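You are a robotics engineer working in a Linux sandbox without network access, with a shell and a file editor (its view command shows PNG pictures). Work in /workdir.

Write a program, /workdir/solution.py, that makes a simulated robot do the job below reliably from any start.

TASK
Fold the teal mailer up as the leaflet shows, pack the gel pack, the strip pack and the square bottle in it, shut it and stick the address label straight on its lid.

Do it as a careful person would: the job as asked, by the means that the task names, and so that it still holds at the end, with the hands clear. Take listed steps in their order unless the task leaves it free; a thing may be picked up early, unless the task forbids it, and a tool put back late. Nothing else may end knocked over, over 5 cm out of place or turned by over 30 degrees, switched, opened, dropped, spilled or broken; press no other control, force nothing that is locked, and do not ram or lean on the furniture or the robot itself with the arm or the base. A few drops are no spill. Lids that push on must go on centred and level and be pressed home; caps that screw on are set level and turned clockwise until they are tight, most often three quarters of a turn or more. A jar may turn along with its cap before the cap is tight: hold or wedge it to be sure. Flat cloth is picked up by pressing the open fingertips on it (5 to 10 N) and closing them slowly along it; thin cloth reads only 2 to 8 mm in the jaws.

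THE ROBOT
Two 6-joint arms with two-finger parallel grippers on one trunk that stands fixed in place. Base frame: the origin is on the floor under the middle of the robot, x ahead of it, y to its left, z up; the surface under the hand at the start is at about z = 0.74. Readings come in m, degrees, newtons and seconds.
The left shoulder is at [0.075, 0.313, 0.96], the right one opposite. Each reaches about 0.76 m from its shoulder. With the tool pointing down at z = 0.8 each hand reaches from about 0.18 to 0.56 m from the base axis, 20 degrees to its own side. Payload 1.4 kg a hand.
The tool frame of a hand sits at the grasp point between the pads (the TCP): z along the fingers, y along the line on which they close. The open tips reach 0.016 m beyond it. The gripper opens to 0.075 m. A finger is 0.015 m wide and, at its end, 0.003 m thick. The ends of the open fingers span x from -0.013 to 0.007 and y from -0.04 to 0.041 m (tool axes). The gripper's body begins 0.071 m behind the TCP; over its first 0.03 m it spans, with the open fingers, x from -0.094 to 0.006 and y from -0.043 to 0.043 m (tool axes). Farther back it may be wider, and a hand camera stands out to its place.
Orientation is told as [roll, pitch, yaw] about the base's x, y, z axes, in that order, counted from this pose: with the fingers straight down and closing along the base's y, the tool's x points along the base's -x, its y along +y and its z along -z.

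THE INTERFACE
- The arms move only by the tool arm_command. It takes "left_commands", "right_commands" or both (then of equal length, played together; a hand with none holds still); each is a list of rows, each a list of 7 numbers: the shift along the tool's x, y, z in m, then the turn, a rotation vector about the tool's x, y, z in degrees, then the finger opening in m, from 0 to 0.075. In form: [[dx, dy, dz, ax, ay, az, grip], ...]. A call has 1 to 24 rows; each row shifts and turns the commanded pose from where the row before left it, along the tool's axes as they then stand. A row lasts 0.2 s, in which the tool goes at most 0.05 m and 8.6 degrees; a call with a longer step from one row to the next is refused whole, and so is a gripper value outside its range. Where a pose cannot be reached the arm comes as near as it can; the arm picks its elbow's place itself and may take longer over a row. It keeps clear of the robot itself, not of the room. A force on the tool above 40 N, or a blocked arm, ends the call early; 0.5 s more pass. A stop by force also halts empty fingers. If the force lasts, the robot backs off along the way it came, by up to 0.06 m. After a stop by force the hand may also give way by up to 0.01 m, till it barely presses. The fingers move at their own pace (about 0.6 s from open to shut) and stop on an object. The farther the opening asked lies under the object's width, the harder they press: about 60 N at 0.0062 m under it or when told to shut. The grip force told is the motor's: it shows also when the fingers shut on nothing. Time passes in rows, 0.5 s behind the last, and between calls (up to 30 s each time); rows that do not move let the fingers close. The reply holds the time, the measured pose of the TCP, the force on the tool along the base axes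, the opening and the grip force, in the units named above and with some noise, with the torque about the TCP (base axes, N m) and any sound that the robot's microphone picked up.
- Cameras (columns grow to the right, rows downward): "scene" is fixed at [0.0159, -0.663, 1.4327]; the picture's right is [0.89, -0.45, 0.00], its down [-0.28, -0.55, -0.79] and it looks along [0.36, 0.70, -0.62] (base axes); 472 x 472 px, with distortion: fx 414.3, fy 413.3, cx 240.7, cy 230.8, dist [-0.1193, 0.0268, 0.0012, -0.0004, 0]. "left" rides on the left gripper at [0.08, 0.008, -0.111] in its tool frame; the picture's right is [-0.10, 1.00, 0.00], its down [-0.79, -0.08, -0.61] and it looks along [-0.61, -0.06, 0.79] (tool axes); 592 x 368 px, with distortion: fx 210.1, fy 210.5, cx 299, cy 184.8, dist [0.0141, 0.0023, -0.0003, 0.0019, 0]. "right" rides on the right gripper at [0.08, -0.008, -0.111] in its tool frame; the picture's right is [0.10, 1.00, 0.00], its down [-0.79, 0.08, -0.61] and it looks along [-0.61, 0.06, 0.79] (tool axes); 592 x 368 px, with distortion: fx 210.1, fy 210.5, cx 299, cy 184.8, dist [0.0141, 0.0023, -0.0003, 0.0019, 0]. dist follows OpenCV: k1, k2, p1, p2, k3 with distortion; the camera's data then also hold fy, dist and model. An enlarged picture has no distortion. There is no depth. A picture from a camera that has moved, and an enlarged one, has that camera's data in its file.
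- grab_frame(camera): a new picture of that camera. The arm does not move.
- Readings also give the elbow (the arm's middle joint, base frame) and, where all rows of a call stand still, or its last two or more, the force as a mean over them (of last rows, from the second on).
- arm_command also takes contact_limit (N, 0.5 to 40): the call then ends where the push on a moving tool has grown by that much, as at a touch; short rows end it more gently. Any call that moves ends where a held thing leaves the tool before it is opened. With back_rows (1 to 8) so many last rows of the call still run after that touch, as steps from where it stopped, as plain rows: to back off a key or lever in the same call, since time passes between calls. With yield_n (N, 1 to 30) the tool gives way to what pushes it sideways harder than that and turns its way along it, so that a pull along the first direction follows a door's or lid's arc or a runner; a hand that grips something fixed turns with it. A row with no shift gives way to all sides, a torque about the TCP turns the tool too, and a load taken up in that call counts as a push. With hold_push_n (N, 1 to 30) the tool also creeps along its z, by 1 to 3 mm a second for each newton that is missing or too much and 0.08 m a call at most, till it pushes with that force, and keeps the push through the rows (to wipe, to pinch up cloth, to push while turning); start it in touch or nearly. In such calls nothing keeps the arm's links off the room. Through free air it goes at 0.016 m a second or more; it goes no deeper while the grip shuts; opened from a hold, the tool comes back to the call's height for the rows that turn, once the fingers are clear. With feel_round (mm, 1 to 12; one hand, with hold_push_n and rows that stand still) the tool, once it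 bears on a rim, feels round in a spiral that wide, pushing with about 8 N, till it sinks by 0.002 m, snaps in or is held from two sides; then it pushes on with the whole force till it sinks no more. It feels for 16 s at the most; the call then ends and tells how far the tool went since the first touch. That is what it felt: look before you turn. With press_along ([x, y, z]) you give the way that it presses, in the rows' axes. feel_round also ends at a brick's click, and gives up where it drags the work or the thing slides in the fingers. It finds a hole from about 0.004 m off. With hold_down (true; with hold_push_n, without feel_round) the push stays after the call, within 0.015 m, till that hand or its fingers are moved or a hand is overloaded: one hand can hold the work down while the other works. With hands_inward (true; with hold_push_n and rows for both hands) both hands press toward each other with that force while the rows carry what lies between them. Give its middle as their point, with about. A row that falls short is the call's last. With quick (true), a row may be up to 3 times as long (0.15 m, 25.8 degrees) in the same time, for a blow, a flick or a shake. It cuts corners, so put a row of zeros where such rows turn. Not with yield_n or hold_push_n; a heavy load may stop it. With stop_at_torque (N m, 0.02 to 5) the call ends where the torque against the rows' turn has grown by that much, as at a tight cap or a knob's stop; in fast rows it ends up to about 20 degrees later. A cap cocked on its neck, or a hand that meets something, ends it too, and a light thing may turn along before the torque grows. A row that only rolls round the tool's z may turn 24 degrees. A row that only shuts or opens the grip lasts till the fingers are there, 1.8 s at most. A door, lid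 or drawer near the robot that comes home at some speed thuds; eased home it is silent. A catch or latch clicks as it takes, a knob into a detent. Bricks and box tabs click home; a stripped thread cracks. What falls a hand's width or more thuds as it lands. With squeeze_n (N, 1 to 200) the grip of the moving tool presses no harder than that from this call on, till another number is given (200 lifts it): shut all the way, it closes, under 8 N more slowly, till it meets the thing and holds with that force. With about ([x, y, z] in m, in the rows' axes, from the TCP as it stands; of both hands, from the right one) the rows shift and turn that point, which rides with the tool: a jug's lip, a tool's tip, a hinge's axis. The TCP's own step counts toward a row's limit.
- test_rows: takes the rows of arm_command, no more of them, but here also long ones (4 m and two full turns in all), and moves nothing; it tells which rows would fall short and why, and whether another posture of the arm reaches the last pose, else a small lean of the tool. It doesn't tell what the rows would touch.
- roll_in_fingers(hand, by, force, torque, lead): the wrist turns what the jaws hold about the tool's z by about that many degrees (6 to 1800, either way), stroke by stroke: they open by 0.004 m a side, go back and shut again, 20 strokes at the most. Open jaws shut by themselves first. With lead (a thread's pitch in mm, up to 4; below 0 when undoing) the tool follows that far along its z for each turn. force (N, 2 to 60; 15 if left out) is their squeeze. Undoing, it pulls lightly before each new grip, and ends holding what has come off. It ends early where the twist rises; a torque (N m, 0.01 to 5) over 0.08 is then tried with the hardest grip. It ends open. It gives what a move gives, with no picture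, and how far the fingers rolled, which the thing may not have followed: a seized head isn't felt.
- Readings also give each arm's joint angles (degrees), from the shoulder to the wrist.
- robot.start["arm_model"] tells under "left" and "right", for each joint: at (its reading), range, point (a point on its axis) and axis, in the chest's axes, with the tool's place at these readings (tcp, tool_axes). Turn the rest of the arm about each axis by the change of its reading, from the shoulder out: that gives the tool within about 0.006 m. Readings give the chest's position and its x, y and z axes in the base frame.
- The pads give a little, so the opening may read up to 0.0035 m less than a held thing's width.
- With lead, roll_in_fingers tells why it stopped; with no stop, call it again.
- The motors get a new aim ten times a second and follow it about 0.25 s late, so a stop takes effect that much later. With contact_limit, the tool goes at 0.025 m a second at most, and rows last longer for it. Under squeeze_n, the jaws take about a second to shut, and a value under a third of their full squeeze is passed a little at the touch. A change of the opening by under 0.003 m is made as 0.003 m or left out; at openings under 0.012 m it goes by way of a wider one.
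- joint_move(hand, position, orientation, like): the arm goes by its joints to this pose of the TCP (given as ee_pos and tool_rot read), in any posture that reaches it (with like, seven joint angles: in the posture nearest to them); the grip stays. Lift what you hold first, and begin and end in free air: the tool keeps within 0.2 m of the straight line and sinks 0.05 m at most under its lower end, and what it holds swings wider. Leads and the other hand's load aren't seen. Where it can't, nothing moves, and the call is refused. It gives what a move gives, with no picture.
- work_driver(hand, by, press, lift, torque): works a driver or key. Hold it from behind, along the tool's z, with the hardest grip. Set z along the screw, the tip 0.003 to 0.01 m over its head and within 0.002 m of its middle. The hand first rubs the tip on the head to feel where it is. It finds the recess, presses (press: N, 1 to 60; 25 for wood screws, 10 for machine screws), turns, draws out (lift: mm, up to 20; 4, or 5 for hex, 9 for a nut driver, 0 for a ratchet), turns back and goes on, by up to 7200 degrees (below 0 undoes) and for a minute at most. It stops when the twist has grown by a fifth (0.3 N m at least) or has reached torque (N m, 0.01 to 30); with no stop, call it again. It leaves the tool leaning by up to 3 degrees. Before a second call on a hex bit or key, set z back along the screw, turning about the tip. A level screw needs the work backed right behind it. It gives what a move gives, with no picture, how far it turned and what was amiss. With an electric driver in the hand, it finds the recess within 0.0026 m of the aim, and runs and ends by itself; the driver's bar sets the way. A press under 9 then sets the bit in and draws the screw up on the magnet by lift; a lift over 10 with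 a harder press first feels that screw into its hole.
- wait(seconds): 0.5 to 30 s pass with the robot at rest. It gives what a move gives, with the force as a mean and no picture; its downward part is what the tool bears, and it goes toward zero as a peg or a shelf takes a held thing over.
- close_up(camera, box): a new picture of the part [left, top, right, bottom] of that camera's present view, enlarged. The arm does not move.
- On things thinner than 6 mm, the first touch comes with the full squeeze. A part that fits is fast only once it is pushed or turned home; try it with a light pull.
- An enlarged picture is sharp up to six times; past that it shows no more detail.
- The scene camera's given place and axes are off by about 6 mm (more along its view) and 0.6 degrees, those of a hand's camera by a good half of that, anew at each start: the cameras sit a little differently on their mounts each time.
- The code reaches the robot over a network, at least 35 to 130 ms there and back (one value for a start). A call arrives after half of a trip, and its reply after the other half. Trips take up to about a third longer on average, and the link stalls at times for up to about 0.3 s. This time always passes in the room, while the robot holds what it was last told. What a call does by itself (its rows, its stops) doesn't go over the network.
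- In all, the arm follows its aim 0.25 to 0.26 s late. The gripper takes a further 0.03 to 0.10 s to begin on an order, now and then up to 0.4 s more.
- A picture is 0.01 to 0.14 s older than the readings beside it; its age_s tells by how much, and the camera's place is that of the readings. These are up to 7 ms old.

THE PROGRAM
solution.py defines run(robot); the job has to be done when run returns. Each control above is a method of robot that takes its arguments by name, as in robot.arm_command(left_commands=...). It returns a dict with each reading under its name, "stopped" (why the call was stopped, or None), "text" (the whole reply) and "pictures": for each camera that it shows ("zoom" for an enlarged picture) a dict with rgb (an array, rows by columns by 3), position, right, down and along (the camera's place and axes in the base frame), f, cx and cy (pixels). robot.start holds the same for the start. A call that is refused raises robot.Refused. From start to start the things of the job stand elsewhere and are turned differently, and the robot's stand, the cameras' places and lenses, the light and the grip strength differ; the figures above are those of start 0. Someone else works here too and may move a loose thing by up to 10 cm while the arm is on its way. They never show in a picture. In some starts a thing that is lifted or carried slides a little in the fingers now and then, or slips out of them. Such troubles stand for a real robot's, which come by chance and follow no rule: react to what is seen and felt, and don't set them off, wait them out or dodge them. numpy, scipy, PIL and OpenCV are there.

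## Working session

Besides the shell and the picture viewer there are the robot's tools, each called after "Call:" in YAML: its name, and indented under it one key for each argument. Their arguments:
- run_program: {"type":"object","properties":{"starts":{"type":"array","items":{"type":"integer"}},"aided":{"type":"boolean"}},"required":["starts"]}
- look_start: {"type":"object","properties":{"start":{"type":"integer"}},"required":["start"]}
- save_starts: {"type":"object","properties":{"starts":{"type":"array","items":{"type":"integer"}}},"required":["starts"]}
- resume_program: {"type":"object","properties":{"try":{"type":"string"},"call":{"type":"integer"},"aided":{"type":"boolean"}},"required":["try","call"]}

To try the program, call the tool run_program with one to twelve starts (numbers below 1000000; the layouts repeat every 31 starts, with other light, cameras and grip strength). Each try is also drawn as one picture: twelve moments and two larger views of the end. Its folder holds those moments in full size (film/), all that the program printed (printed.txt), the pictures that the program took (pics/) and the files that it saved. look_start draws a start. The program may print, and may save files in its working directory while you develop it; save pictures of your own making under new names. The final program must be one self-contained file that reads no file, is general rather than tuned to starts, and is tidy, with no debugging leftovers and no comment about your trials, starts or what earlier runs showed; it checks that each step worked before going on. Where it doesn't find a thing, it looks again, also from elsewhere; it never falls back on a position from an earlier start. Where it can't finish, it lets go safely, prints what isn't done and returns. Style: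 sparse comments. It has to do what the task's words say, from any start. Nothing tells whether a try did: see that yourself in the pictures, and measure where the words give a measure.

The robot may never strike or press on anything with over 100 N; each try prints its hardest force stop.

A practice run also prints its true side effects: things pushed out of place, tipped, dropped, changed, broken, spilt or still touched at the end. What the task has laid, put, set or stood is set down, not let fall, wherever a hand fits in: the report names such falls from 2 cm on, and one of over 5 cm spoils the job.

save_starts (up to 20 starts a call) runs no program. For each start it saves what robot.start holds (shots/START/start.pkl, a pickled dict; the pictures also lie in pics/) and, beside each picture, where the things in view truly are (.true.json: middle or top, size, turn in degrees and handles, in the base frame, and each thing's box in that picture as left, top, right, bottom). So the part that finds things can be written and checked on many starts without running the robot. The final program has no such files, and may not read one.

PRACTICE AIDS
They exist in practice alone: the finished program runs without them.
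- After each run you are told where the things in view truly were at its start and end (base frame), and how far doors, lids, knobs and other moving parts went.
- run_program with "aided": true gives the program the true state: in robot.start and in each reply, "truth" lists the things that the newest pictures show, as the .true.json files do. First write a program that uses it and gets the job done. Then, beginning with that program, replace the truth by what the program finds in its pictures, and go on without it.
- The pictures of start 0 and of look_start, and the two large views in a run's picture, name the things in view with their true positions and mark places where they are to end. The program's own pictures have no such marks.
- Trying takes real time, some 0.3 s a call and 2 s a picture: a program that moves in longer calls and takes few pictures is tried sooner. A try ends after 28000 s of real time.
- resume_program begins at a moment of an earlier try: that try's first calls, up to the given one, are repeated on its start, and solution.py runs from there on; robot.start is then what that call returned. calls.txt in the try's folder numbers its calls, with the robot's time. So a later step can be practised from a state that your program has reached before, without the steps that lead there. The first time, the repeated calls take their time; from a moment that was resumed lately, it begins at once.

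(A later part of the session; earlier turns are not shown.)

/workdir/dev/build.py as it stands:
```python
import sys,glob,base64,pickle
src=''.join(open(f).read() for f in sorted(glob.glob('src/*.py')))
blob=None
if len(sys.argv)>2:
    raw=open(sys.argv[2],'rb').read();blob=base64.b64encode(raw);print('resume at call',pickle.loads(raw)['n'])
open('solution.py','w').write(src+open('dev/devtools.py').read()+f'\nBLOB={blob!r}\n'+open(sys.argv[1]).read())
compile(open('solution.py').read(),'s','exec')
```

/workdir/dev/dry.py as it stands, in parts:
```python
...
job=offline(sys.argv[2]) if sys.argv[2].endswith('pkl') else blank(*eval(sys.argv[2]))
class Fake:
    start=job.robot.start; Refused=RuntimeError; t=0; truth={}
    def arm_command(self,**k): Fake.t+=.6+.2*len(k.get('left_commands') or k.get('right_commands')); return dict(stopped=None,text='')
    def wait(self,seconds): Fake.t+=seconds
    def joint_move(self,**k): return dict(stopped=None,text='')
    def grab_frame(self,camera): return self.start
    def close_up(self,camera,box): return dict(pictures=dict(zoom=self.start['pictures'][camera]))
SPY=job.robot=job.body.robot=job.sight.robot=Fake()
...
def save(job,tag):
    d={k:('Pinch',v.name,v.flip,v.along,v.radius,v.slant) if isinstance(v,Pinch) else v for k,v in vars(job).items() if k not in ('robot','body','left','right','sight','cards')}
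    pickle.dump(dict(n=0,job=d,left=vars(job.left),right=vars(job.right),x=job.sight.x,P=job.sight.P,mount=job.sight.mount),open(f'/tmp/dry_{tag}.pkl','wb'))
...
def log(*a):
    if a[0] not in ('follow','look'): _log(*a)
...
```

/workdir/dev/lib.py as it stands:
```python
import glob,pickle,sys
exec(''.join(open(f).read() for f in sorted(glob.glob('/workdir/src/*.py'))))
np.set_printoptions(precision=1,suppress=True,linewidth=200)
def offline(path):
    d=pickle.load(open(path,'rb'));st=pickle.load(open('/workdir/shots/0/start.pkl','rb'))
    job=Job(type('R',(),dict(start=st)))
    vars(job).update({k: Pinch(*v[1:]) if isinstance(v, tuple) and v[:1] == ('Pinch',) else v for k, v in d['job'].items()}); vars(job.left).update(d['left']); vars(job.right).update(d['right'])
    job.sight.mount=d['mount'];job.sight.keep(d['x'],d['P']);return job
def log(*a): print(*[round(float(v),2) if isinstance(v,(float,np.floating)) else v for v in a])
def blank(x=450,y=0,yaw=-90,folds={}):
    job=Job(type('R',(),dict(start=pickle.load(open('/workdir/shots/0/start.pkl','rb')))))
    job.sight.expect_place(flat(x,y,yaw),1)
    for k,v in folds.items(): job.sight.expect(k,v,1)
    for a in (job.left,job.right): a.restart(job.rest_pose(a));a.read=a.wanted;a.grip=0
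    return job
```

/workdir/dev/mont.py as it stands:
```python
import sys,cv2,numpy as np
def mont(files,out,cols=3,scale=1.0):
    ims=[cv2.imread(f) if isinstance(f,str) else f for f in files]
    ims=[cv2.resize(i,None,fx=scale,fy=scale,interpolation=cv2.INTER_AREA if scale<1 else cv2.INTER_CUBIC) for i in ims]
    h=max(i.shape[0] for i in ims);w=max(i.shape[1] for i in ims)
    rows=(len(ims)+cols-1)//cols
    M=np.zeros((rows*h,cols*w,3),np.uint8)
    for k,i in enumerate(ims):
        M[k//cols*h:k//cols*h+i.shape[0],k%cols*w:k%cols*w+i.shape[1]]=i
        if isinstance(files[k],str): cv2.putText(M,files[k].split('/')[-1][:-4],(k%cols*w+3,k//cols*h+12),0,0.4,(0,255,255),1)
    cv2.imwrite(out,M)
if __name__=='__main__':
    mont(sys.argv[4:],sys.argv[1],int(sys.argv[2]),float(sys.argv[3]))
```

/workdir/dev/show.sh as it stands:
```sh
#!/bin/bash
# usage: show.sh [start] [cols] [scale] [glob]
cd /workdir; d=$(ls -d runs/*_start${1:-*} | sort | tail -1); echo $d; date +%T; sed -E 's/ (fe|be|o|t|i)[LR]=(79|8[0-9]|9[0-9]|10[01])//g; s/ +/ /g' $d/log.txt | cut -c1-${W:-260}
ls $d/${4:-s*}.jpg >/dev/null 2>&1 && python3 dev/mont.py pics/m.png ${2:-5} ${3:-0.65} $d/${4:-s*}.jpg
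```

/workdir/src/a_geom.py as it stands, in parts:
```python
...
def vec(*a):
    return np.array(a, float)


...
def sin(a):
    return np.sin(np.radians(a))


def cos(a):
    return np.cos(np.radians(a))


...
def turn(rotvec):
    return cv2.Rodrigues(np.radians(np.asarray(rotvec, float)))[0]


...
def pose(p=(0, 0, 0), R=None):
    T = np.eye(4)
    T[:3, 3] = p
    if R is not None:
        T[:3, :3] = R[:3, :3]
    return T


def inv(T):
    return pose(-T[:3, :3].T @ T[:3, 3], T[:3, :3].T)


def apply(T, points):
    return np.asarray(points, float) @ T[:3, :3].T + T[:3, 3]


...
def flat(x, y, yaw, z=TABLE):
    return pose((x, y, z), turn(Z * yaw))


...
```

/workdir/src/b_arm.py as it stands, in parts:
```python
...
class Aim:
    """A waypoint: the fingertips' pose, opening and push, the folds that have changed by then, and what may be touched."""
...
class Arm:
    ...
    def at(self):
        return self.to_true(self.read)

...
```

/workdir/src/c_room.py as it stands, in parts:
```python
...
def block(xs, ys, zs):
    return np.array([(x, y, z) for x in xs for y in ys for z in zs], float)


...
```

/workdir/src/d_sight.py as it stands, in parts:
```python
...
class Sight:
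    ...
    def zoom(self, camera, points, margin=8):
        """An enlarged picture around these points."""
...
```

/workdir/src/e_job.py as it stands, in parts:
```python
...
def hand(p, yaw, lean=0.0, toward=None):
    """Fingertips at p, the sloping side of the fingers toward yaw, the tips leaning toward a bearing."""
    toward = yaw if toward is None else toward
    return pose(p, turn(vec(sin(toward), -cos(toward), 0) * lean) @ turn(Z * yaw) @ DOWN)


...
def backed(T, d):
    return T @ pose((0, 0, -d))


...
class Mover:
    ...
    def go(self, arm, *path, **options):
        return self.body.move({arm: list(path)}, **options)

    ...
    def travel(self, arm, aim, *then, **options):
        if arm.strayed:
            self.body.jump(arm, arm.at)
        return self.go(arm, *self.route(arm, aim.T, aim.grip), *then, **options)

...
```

Call:
resume_program:
  try: "067_start6"
  call: 327
  aided: true

```text
start 6: the program ran to its end; ended at 502 s after 28 calls; force stops 0; side effects: wj label is still touched; picture: runs/069_start6/film.png
truly, at the start (base frame, m): teal mailer middle [0.43, -0.059, 0.741], turned -93.0 degrees; gel pack middle [0.517, 0.254, 0.748], turned 119.0 degrees; teal mailer inside top [0.434, -0.059, 0.743], turned -93.0 degrees; strip pack middle [0.413, 0.264, 0.748], turned 61.0 degrees; square bottle middle [0.606, 0.359, 0.755], turned 9.0 degrees; address label middle [0.503, -0.371, 0.815], turned -95.0 degrees; teal mailer right front ear middle [0.343, -0.173, 0.741], turned to -0.0 degrees (shut 90.0, open 0.0); teal mailer front wall middle [0.348, -0.055, 0.741], turned to -0.0 degrees (shut 90.0, open 0.0); teal mailer right outer wall middle [0.424, -0.186, 0.741], turned to -0.0 degrees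 (shut 90.0, open 0.0); teal mailer right wall top middle [0.422, -0.218, 0.741], turned to 0.0 degrees (shut 90.0, open 0.0); teal mailer right inner wall middle [0.421, -0.25, 0.741], turned to 0.0 degrees (shut 90.0, open 0.0); teal mailer left front ear middle [0.354, 0.064, 0.741], turned to -0.0 degrees (shut 90.0, open 0.0); teal mailer right back ear middle [0.506, -0.181, 0.741], turned to 0.0 degrees (shut 90.0, open 0.0); teal mailer back wall middle [0.513, -0.063, 0.741], turned to -0.0 degrees (shut 90.0, open 0.0); teal mailer left outer wall middle [0.436, 0.069, 0.741], turned to -0.0 degrees (shut 90.0, open 0.0); teal mailer left wall top middle [0.438, 0.101, 0.741], turned to 0.0 degrees (shut 90.0, open 0.0)
truly, at the end (base frame, m): gel pack middle [0.516, 0.255, 0.748], turned 120.0 degrees; strip pack middle [0.442, 0.304, 0.748], turned 81.0 degrees; square bottle middle [0.606, 0.359, 0.755], turned 9.0 degrees; address label middle [0.395, -0.362, 0.829], turned -97.0 degrees; label feeder middle [0.43, -0.366, 0.78], turned -97.0 degrees; teal mailer lid middle [0.394, -0.009, 0.797], turned to 91.3 degrees (shut 90.0, open 0.0); teal mailer left wall top middle [0.4, 0.086, 0.8], turned to 79.5 degrees (shut 90.0, open 0.0); teal mailer front wall middle [0.339, -0.005, 0.77], turned to 89.2 degrees (shut 90.0, open 0.0); teal mailer right inner wall middle [0.388, -0.1, 0.772], turned to 99.0 degrees (shut 90.0, open 0.0); teal mailer left outer wall middle [0.4, 0.089, 0.771], turned to 89.6 degrees (shut 90.0, open 0.0)
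truly, parts that move: teal mailer right front ear turns from 90 (shut) to 0 (open) degrees: -0 at the start, -0 to 89.5 on the way, 89.5 at the end; teal mailer front wall turns from 90 (shut) to 0 (open) degrees: -0 at the start, -0 to 89.2 on the way, 89.2 at the end; teal mailer right outer wall turns from 90 (shut) to 0 (open) degrees: -0 at the start, -0 to 89.6 on the way, 89.6 at the end; teal mailer right wall top turns from 90 (shut) to 0 (open) degrees: 0 at the start, 0 to 80.2 on the way, 80.2 at the end; teal mailer right inner wall turns from 90 (shut) to 0 (open) degrees: 0 at the start, 0 to 99 on the way, 99 at the end; teal mailer left front ear turns from 90 (shut) to 0 (open) degrees: -0 at the start, -0 to -0 on the way, -0 at the end; teal mailer right back ear turns from 90 (shut) to 0 (open) degrees: 0 at the start, 0 to 0 on the way, 0 at the end; teal mailer back wall turns from 90 (shut) to 0 (open) degrees: -0 at the start, -0 to 91.3 on the way, 91.3 at the end
```

```bash
cd /workdir && sed -i 's/t=0; truth={}/t=0; truth={}; n=0/' dev/dry.py && W=200 dev/show.sh 6 4 0.7
```

```text
runs/069_start6
01:01:09
[8] look 0.53 err [ 0.1 7.9 -0. ] 0.3 lid=91(-2) front=89(-4) flap=88(+1)(+10)(+10)(-9) back=91(-1)(+0) wL=103(-2)(-10)(+1)(+0) wR=103(-2)
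[8] SAVED shut
[8] plan taking [ 1. 0. 25.] [13. 63. 69. 50. 50. 50.] 0.0 
[14] open [[0.503, -0.371, 0.815], -95.0, 0, [0.814, 0.816]] [ 471.7 -368.4 812.9] 30.3 [ 1.2 0.2 -0.6]
[16] shut [[0.503, -0.371, 0.821], -95.0, 0, [0.814, 0.828]] [ 473.3 -368.5 822.2] 0.1 [ 2.2 0.3 -2.1]
[19] pull [[0.503, -0.371, 0.821], -95.0, 0, [0.814, 0.828]] [ 470.2 -370.2 822.5] 0.1 [-9.7 -1.1 5.1]
[22] pull [[0.481, -0.371, 0.821], -96.0, 0, [0.814, 0.829]] [ 448.8 -369.1 822.9] 0.1 [-16.5 -0.5 8.5]
[25] pull [[0.431, -0.369, 0.822], -96.0, 0, [0.814, 0.83]] [ 400.6 -368. 825.4] 0.1 [-13.7 0.4 10. ]
[28] pull [[0.395, -0.362, 0.829], -97.0, 3, [0.817, 0.841]] [ 369.1 -361.4 835.8] 0.1 [-9.4 0.5 18. ]
[28] SAVED label
[28] real 30.57 cpu 1.53
```

View /workdir/pics/m.png

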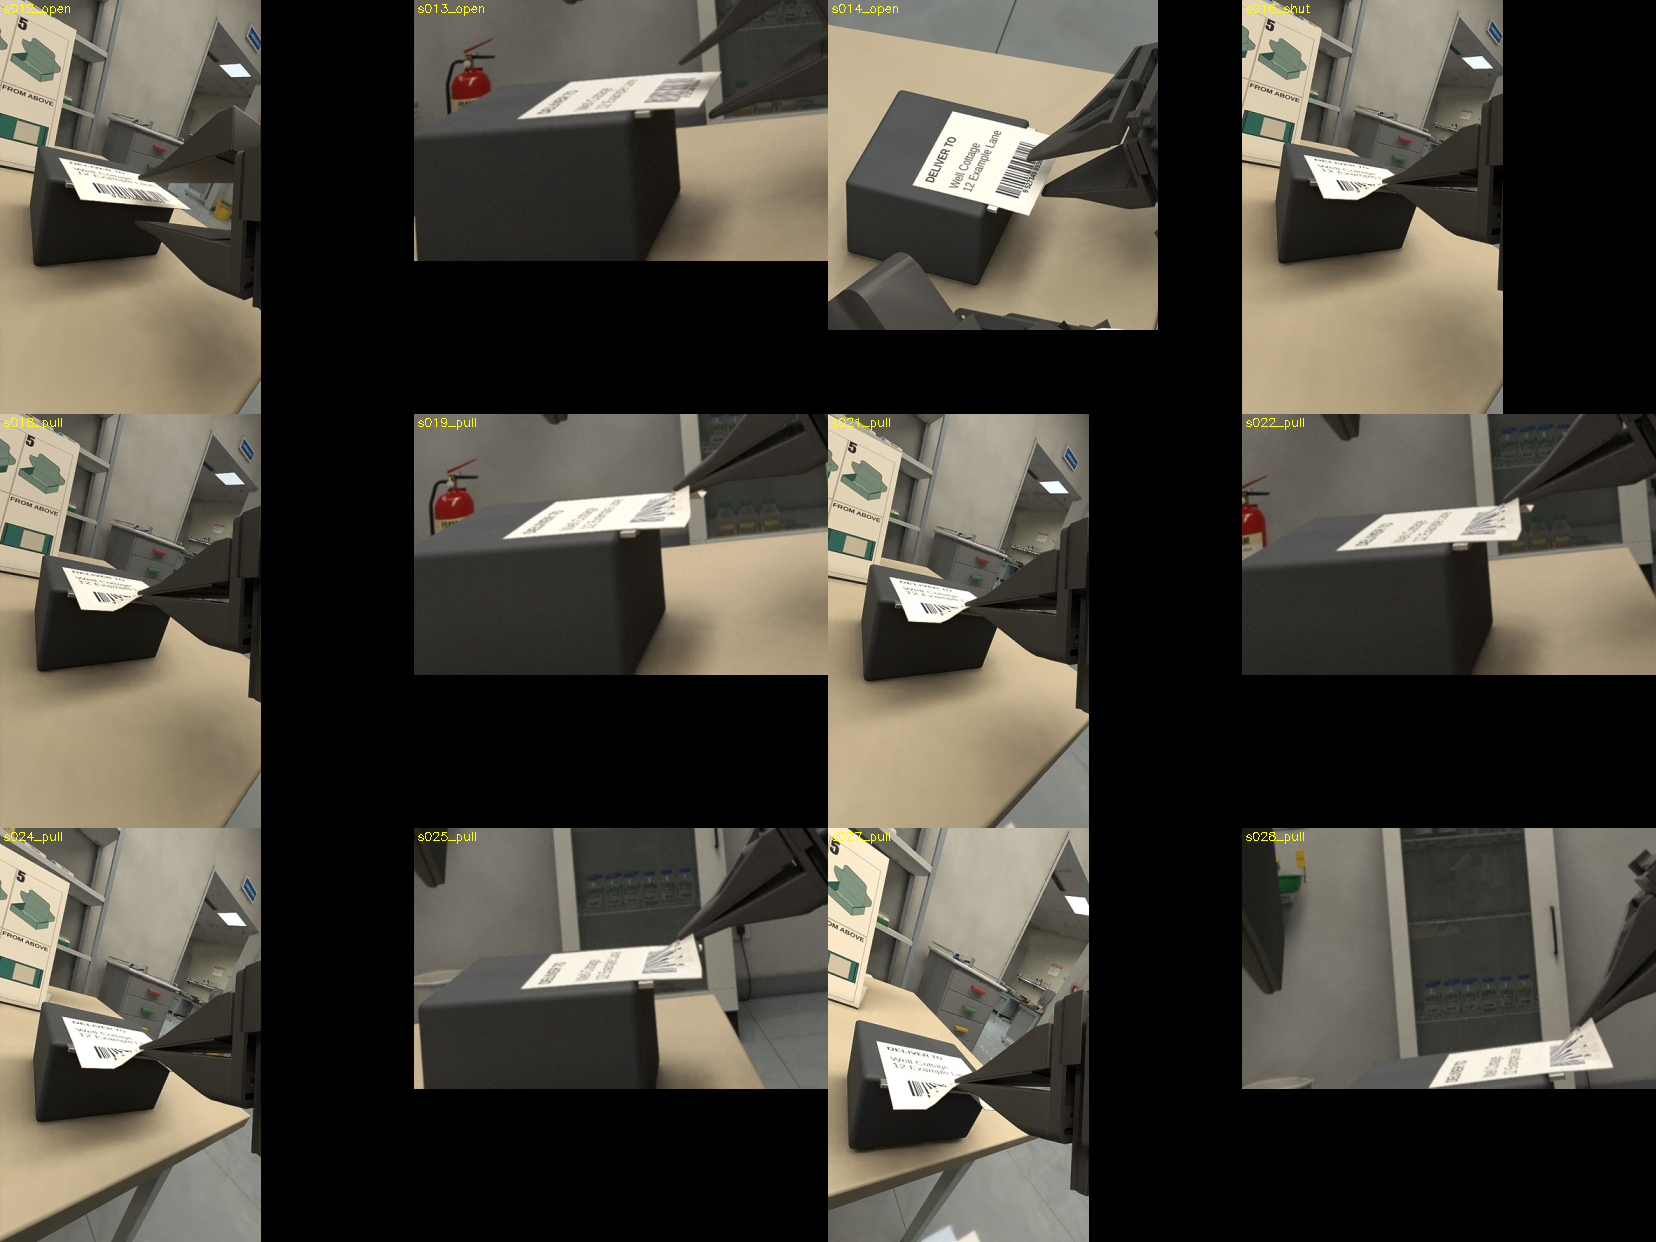

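```bash
cd /workdir && cat > exp/e45.py <<'E'
def tab(L, flip, along, slant, bend, depth=14, grip=0, back=0):
    R = turn(X * -bend)
    z = R @ vec(-sin(slant), cos(slant), 0); y = R @ Z * flip
    return Aim(backed(L @ pose((along, depth - 46, 0), np.c_[np.cross(y, z), y, z]), back), grip, touch=('feeder',))
def experiment(job):
    L = flat(503, -371, -95, 815)
    arm = job.right; flip, slant, bend = 1, 0, 25
    def pic(tag, T, r=75, cams=('right', 'left', 'scene')):
        for cam in cams:
            shot = job.sight.zoom(cam, apply(T, block((-r, r), (-r, r), (60, -30))))
            im = shot.rgb[..., ::-1].astype('u1')
            cv2.imwrite(f's{SPY.n:03d}_{tag}.jpg', np.rot90(im, flip) if cam == 'right' else im[::-1, ::-1] if cam == 'left' else im)
        t = SPY.truth.get('address label', {}); log(tag, [t.get(k) for k in ('centre', 'yaw', 'tilt', 'foot_top_z')], apply(inv(L), arm.at[:3, 3]), arm.width, L[:3, :3].T @ arm.force)
    job.travel(job.left, Aim(hand((470, -170, 880), -90, 50), 70))
    job.travel(arm, tab(L, flip, 0, slant, bend, grip=30, back=40), tab(L, flip, 0, slant, bend, grip=30), rest=2)
    job.go(arm, tab(L @ pose(Z * 5), flip, 0, slant, bend), rest=3)
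    for y, z, b in ((5, 14, 45), (15, 22, 60), (25, 32, 70), (35, 44, 75), (45, 56, 75), (58, 70, 75), (65, 90, 70), (60, 120, 50), (40, 120, 15)):
        M = L @ pose((0, y, z))
        job.go(arm, tab(M, flip, 0, slant, b), speed=40, rest=1)
        pic('pull', L, cams=('left',))
    job.label = flip, slant, bend
    save(job, 'label')
E
python3 dev/dry.py exp/e45.py runs/069_start6/state_shut.pkl 2>&1 | tail -3; rm -f s0*.jpg; python3 dev/build.py exp/e45.py runs/069_start6/state_shut.pkl
```

```text
pull [None, None, None, None] [ -0.  28. 120.] 4 [ 0.2 -0.9  1.5]
pull [None, None, None, None] [ -0.   8. 120.] 4 [ 0.4 -2.8  1. ]
robot time 25 cpu 0.4
resume at call 335
```

Call:
resume_program:
  try: "069_start6"
  call: 335
  aided: true

```text
start 6: the program ran to its end; ended at 510 s after 23 calls; force stops 0; side effects: none; picture: runs/070_start6/film.png
truly, at the start (base frame, m): teal mailer middle [0.43, -0.059, 0.741], turned -93.0 degrees; gel pack middle [0.517, 0.254, 0.748], turned 119.0 degrees; teal mailer inside top [0.434, -0.059, 0.743], turned -93.0 degrees; strip pack middle [0.413, 0.264, 0.748], turned 61.0 degrees; square bottle middle [0.606, 0.359, 0.755], turned 9.0 degrees; address label middle [0.503, -0.371, 0.815], turned -95.0 degrees; teal mailer right front ear middle [0.343, -0.173, 0.741], turned to -0.0 degrees (shut 90.0, open 0.0); teal mailer front wall middle [0.348, -0.055, 0.741], turned to -0.0 degrees (shut 90.0, open 0.0); teal mailer right outer wall middle [0.424, -0.186, 0.741], turned to -0.0 degrees (shut 90.0, open 0.0); teal mailer right wall top middle [0.422, -0.218, 0.741], turned to 0.0 degrees (shut 90.0, open 0.0); teal mailer right inner wall middle [0.421, -0.25, 0.741], turned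 to 0.0 degrees (shut 90.0, open 0.0); teal mailer left front ear middle [0.354, 0.064, 0.741], turned to -0.0 degrees (shut 90.0, open 0.0); teal mailer right back ear middle [0.506, -0.181, 0.741], turned to 0.0 degrees (shut 90.0, open 0.0); teal mailer back wall middle [0.513, -0.063, 0.741], turned to -0.0 degrees (shut 90.0, open 0.0); teal mailer left outer wall middle [0.436, 0.069, 0.741], turned to -0.0 degrees (shut 90.0, open 0.0); teal mailer left wall top middle [0.438, 0.101, 0.741], turned to 0.0 degrees (shut 90.0, open 0.0)
truly, at the end (base frame, m): teal mailer middle [0.394, -0.009, 0.741], turned -94.0 degrees; gel pack middle [0.516, 0.255, 0.748], turned 120.0 degrees; strip pack middle [0.442, 0.304, 0.748], turned 81.0 degrees; square bottle middle [0.606, 0.359, 0.755], turned 9.0 degrees; address label middle [0.504, -0.371, 0.815], turned -95.0 degrees; teal mailer right wall top middle [0.387, -0.104, 0.8], turned to 80.2 degrees (shut 90.0, open 0.0); teal mailer right inner wall middle [0.388, -0.1, 0.772], turned to 99.0 degrees (shut 90.0, open 0.0); label feeder middle [0.541, -0.374, 0.777], turned -95.0 degrees; teal mailer back wall middle [0.447, -0.012, 0.771], turned to 91.3 degrees (shut 90.0, open 0.0); teal mailer lid middle [0.394, -0.009, 0.797], turned to 91.3 degrees (shut 90.0, open 0.0); teal mailer tuck flap middle [0.342, -0.005, 0.769], turned to 88.3 degrees (shut 90.0, open 0.0); teal mailer front wall middle [0.339, -0.005, 0.77], turned to 89.2 degrees (shut 90.0, open 0.0); teal mailer left lid wing middle [0.4, 0.073, 0.777], turned to 103.3 degrees (shut 90.0, open 0.0); teal mailer left wall top middle [0.4, 0.086, 0.8], turned to 79.5 degrees (shut 90.0, open 0.0); teal mailer left inner wall middle [0.4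, 0.082, 0.772], turned to 99.7 degrees (shut 90.0, open 0.0); teal mailer left outer wall middle [0.4, 0.089, 0.771], turned to 89.6 degrees (shut 90.0, open 0.0)
truly, parts that move: teal mailer right front ear turns from 90 (shut) to 0 (open) degrees: -0 at the start, -0 to -0 on the way, -0 at the end; teal mailer front wall turns from 90 (shut) to 0 (open) degrees: -0 at the start, -0 to 89.2 on the way, 89.2 at the end; teal mailer right outer wall turns from 90 (shut) to 0 (open) degrees: -0 at the start, -0 to 89.6 on the way, 89.6 at the end; teal mailer right wall top turns from 90 (shut) to 0 (open) degrees: 0 at the start, 0 to 80.2 on the way, 80.2 at the end; teal mailer right inner wall turns from 90 (shut) to 0 (open) degrees: 0 at the start, 0 to 99 on the way, 99 at the end; teal mailer left front ear turns from 90 (shut) to 0 (open) degrees: -0 at the start, -0 to -0 on the way, -0 at the end; teal mailer right back ear turns from 90 (shut) to 0 (open) degrees: 0 at the start, 0 to 0 on the way, 0 at the end; teal mailer back wall turns from 90 (shut) to 0 (open) degrees: -0 at the start, -0 to 91.3 on the way, 91.3 at the end
```

```bash
cd /workdir && W=200 dev/show.sh 6 3 0.8
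```

```text
runs/070_start6
01:02:55
[7] pull [[0.503, -0.37, 0.826], -95.0, 0, [0.814, 0.837]] [ -0.2 -25.5 14.7] 0.0 [ 0.2 -0.8 -0.3]
[9] pull [[0.503, -0.37, 0.828], -95.0, 0, [0.814, 0.843]] [ -0.4 -20.4 18.3] 0.0 [-0.2 -0.1 0.2]
[11] pull [[0.503, -0.37, 0.83], -95.0, 0, [0.814, 0.845]] [ -0.2 -16.1 21.4] 0.0 [ 0. -0.2 1.9]
[13] pull [[0.503, -0.37, 0.83], -95.0, 0, [0.814, 0.846]] [ -0.4 -13.1 24.5] 0.0 [0.2 0.4 4.4]
[15] pull [[0.503, -0.37, 0.83], -95.0, 0, [0.814, 0.846]] [ -0.8 -11.7 26.4] 0.0 [0.2 0.4 7.6]
[17] pull [[0.508, -0.371, 0.835], -95.0, 3, [0.818, 0.853]] [-0.8 -5.5 33.4] 0.0 [0.2 1.4 8.9]
[19] pull [[0.511, -0.371, 0.838], -95.0, 6, [0.82, 0.857]] [ 1.7 -1. 42.2] 0.0 [ 0.5 1.3 12.1]
[20] ! arm_command stopped in row 1 (right hand): the held thing left the tool; the comma []
[21] pull [[0.504, -0.371, 0.815], -95.0, 0, [0.814, 0.816]] [-0.5 33.9 92.3] 0.0 [0. 0. 0.]
[23] pull [[0.504, -0.371, 0.815], -95.0, 0, [0.814, 0.816]] [ -0.8 6.6 117.9] 0.0 [ 0.4 -2.3 1. ]
[23] SAVED label
[23] real 30.57 cpu 1.15
```

View /workdir/pics/m.png

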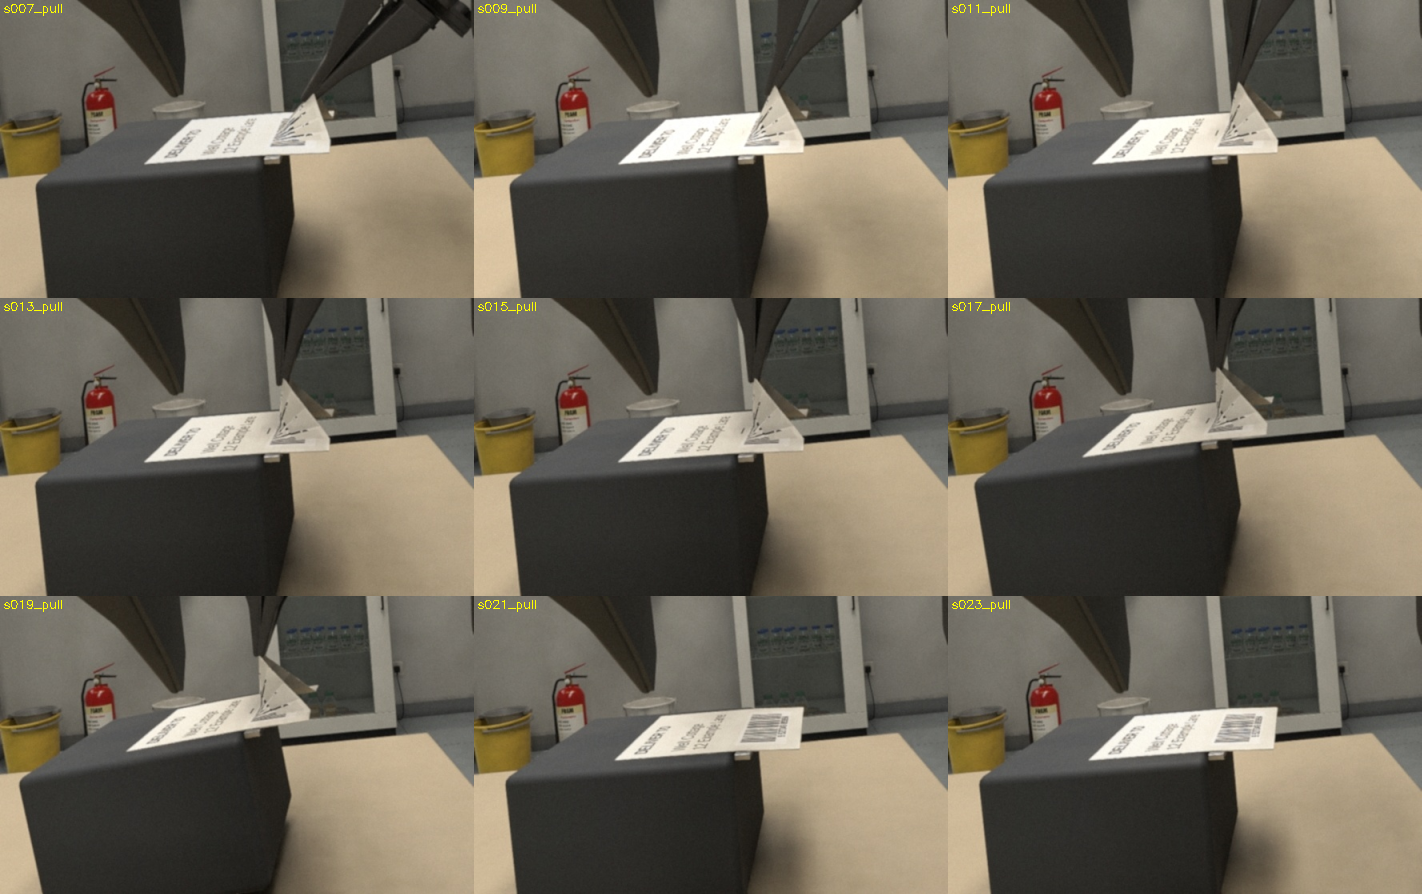

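```bash
cd /workdir && ls runs/070_start6/pics runs/069_start6/pics | tr '\n' ' '; python3 - <<'E'
import cv2,numpy as np,glob
fs=['runs/070_start6/s007_pull.jpg','runs/070_start6/s015_pull.jpg','runs/070_start6/s019_pull.jpg']
ims=[cv2.resize(cv2.imread(f)[50:230,170:430],None,fx=2.4,fy=2.4,interpolation=cv2.INTER_CUBIC) for f in fs]
b=[cv2.resize(cv2.imread(f)[y:y+180,20:280],None,fx=2.4,fy=2.4,interpolation=cv2.INTER_CUBIC) for f,y in (('runs/069_start6/s012_open.jpg',170),('runs/069_start6/s024_pull.jpg',220),('runs/069_start6/s027_pull.jpg',260))]
cv2.imwrite('pics/m.png',np.vstack([np.hstack(ims),np.hstack(b)]))
E
```

```text
runs/069_start6/pics: 375_left.json 375_left.png 381_zoom.json 381_zoom.png 382_left.json 382_left.png 383_right.json 383_right.png 387_zoom.json 387_zoom.png 388_zoom.json 388_zoom.png 389_zoom.json 389_zoom.png 391_zoom.json 391_zoom.png 393_zoom.json 393_zoom.png 394_zoom.json 394_zoom.png 397_zoom.json 397_zoom.png 398_zoom.json 398_zoom.png 400_zoom.json 400_zoom.png 401_zoom.json 401_zoom.png 403_zoom.json 403_zoom.png 404_zoom.json 404_zoom.png  runs/070_start6/pics: 384_right.json 384_right.png 392_zoom.json 392_zoom.png 394_zoom.json 394_zoom.png 396_zoom.json 396_zoom.png 398_zoom.json 398_zoom.png 400_zoom.json 400_zoom.png 402_zoom.json 402_zoom.png 404_zoom.json 404_zoom.png 406_zoom.json 406_zoom.png 408_zoom.json 408_zoom.png 
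```

View /workdir/pics/m.png

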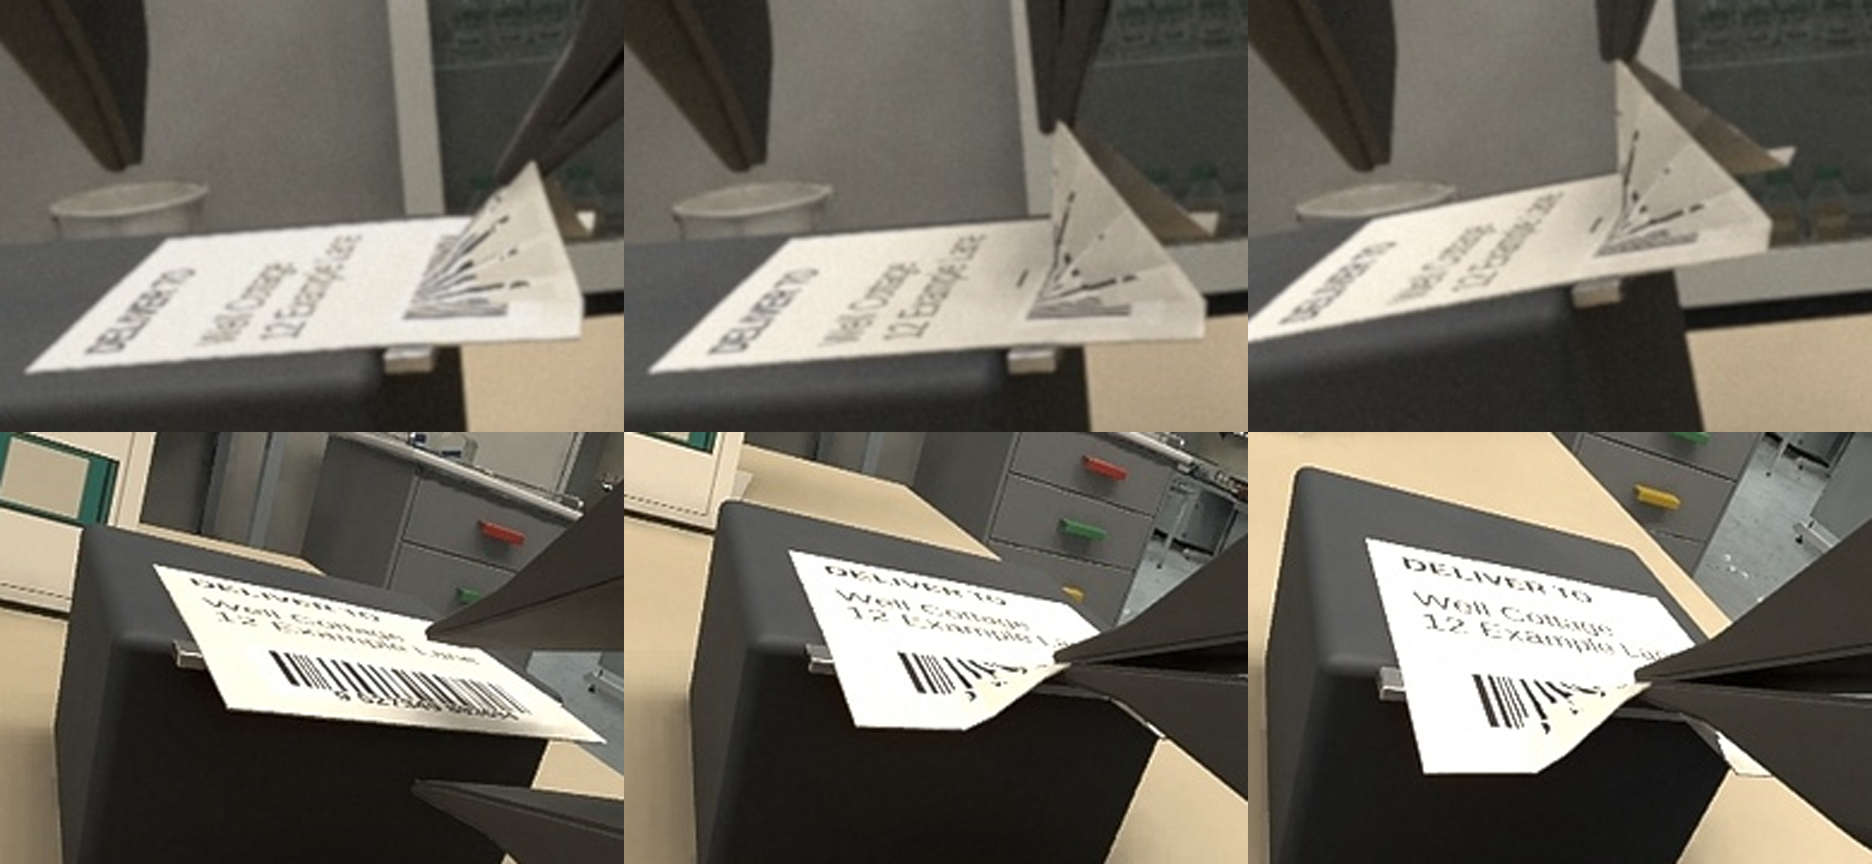

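```bash
cd /workdir && cat > exp/e46.py <<'E'
def tab(L, flip, along, slant, bend, depth=17, grip=0, back=0):
    R = turn(X * -bend)
    z = R @ vec(-sin(slant), cos(slant), 0); y = R @ Z * flip
    return Aim(backed(L @ pose((along, depth - 46, 0), np.c_[np.cross(y, z), y, z]), back), grip, touch=('feeder',))
def experiment(job):
    L = flat(503, -371, -95, 815)
    arm = job.right; flip, slant, bend = 1, 0, 22
    def pic(tag, T, r=75, cams=('right', 'left', 'scene')):
        for cam in cams:
            shot = job.sight.zoom(cam, apply(T, block((-r, r), (-r, r), (60, -30))))
            im = shot.rgb[..., ::-1].astype('u1')
            cv2.imwrite(f's{SPY.n:03d}_{tag}.jpg', np.rot90(im, flip) if cam == 'right' else im[::-1, ::-1] if cam == 'left' else im)
        t = SPY.truth.get('address label', {}); log(tag, [t.get(k) for k in ('centre', 'yaw', 'tilt', 'foot_top_z')], apply(inv(L), arm.at[:3, 3]), arm.width, L[:3, :3].T @ arm.force)
        return t.get('foot_top_z', [0])[0]
    job.travel(job.left, Aim(hand((440, -170, 880), -80, 50), 70))
    for along, path in ((0, ((0, 20, 22), (0, 35, 22), (0, 50, 22))), (33, ((5, 14, 45), (20, 35, 60), (30, 55, 60))), (15, ((5, 14, 45), (20, 35, 60), (30, 55, 60))),
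                        (0, ((5, 14, 45), (20, 22, 75), (35, 18, 110), (60, 25, 120)))):
        job.travel(arm, tab(L, flip, along, slant, bend, grip=24, back=40), tab(L, flip, along, slant, bend, grip=24), rest=2)
        job.go(arm, tab(L @ pose(Z * 4), flip, along, slant, bend), rest=3)
        for y, z, b in path:
            job.go(arm, tab(L @ pose((0, y, z)), flip, along, slant, b), speed=40, rest=3)
            low = pic(f'a{along}', L, cams=('left',))
        if low > 0.822: break
        job.go(arm, *[tab(L @ pose((0, y, z)), flip, along, slant, b) for y, z, b in path[::-1]], tab(L @ pose(Z * 4), flip, along, slant, bend), speed=60)
        job.go(arm, tab(L, flip, along, slant, bend, grip=24), rest=3)
        job.go(arm, tab(L, flip, along, slant, bend, grip=24, back=40))
        pic('left', L, cams=('left',))
E
python3 dev/dry.py exp/e46.py runs/069_start6/state_shut.pkl 2>&1 | tail -3; rm -f s0*.jpg; python3 dev/build.py exp/e46.py runs/061_start37/state_cal.pkl
```

```text
  File "<string>", line 248, in move
  File "<string>", line 199, in commands
Failure: the right arm cannot reach far enough
resume at call 24
```

```bash
cd /workdir; ls; ls src dev exp | head -100; wc -l src/*.py dev/*.py; cat exp/e46.py
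```

```text
dev
exp
pics
runs
shots
solution.py
src
start0
dev:
build.py
calib.pkl
calib.py
calib2.py
devtools.py
dry.py
ed.py
geom.py
lib.py
logs.sh
mont.py
old_f_fold.py
old_sweep.py
rect.py
show.sh
summ.py
sysid.py
sysid2.py
sysid3.py
t.py
tips.py
top.py
trunk.py

exp:
e1.py
e10.py
e11.py
e12.py
e13.py
e14.py
e15.py
e16.py
e17.py
e18.py
e19.py
e2.py
e20.py
e21.py
e22.py
e23.py
e24.py
e25.py
e26.py
e27.py
e28.py
e29.py
e3.py
e30.py
e31.py
e32.py
e33.py
e34.py
e35.py
e36.py
e37.py
e38.py
e39.py
e4.py
e40.py
e41.py
e42.py
e43.py
e44.py
e45.py
e46.py
e5.py
e6.py
e7.py
e8.py
e9.py

src:
a_geom.py
b_arm.py
c_model.py
c_room.py
d_sight.py
e_job.py
f_fold.py
g_lid.py
    86 src/a_geom.py
   201 src/b_arm.py
    75 src/c_model.py
   122 src/c_room.py
   285 src/d_sight.py
   174 src/e_job.py
   369 src/f_fold.py
   162 src/g_lid.py
     7 dev/build.py
    68 dev/calib.py
    36 dev/calib2.py
   122 dev/devtools.py
    45 dev/dry.py
     6 dev/ed.py
    20 dev/geom.py
    15 dev/lib.py
    13 dev/mont.py
   127 dev/old_f_fold.py
   155 dev/old_sweep.py
    16 dev/rect.py
    13 dev/summ.py
    20 dev/sysid.py
    16 dev/sysid2.py
    24 dev/sysid3.py
    13 dev/t.py
    24 dev/tips.py
    11 dev/top.py
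    21 dev/trunk.py
  2246 total
def tab(L, flip, along, slant, bend, depth=17, grip=0, back=0):
    R = turn(X * -bend)
    z = R @ vec(-sin(slant), cos(slant), 0); y = R @ Z * flip
    return Aim(backed(L @ pose((along, depth - 46, 0), np.c_[np.cross(y, z), y, z]), back), grip, touch=('feeder',))
def experiment(job):
    L = flat(503, -371, -95, 815)
    arm = job.right; flip, slant, bend = 1, 0, 22
    def pic(tag, T, r=75, cams=('right', 'left', 'scene')):
        for cam in cams:
            shot = job.sight.zoom(cam, apply(T, block((-r, r), (-r, r), (60, -30))))
            im = shot.rgb[..., ::-1].astype('u1')
            cv2.imwrite(f's{SPY.n:03d}_{tag}.jpg', np.rot90(im, flip) if cam == 'right' else im[::-1, ::-1] if cam == 'left' else im)
        t = SPY.truth.get('address label', {}); log(tag, [t.get(k) for k in ('centre', 'yaw', 'tilt', 'foot_top_z')], apply(inv(L), arm.at[:3, 3]), arm.width, L[:3, :3].T @ arm.force)
        return t.get('foot_top_z', [0])[0]
    job.travel(job.left, Aim(hand((440, -170, 880), -80, 50), 70))
    for along, path in ((0, ((0, 20, 22), (0, 35, 22), (0, 50, 22))), (33, ((5, 14, 45), (20, 35, 60), (30, 55, 60))), (15, ((5, 14, 45), (20, 35, 60), (30, 55, 60))),
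                        (0, ((5, 14, 45), (20, 22, 75), (35, 18, 110), (60, 25, 120)))):
        job.travel(arm, tab(L, flip, along, slant, bend, grip=24, back=40), tab(L, flip, along, slant, bend, grip=24), rest=2)
        job.go(arm, tab(L @ pose(Z * 4), flip, along, slant, bend), rest=3)
        for y, z, b in path:
            job.go(arm, tab(L @ pose((0, y, z)), flip, along, slant, b), speed=40, rest=3)
            low = pic(f'a{along}', L, cams=('left',))
        if low > 0.822: break
        job.go(arm, *[tab(L @ pose((0, y, z)), flip, along, slant, b) for y, z, b in path[::-1]], tab(L @ pose(Z * 4), flip, along, slant, bend), speed=60)
        job.go(arm, tab(L, flip, along, slant, bend, grip=24), rest=3)
        job.go(arm, tab(L, flip, along, slant, bend, grip=24, back=40))
        pic('left', L, cams=('left',))
```

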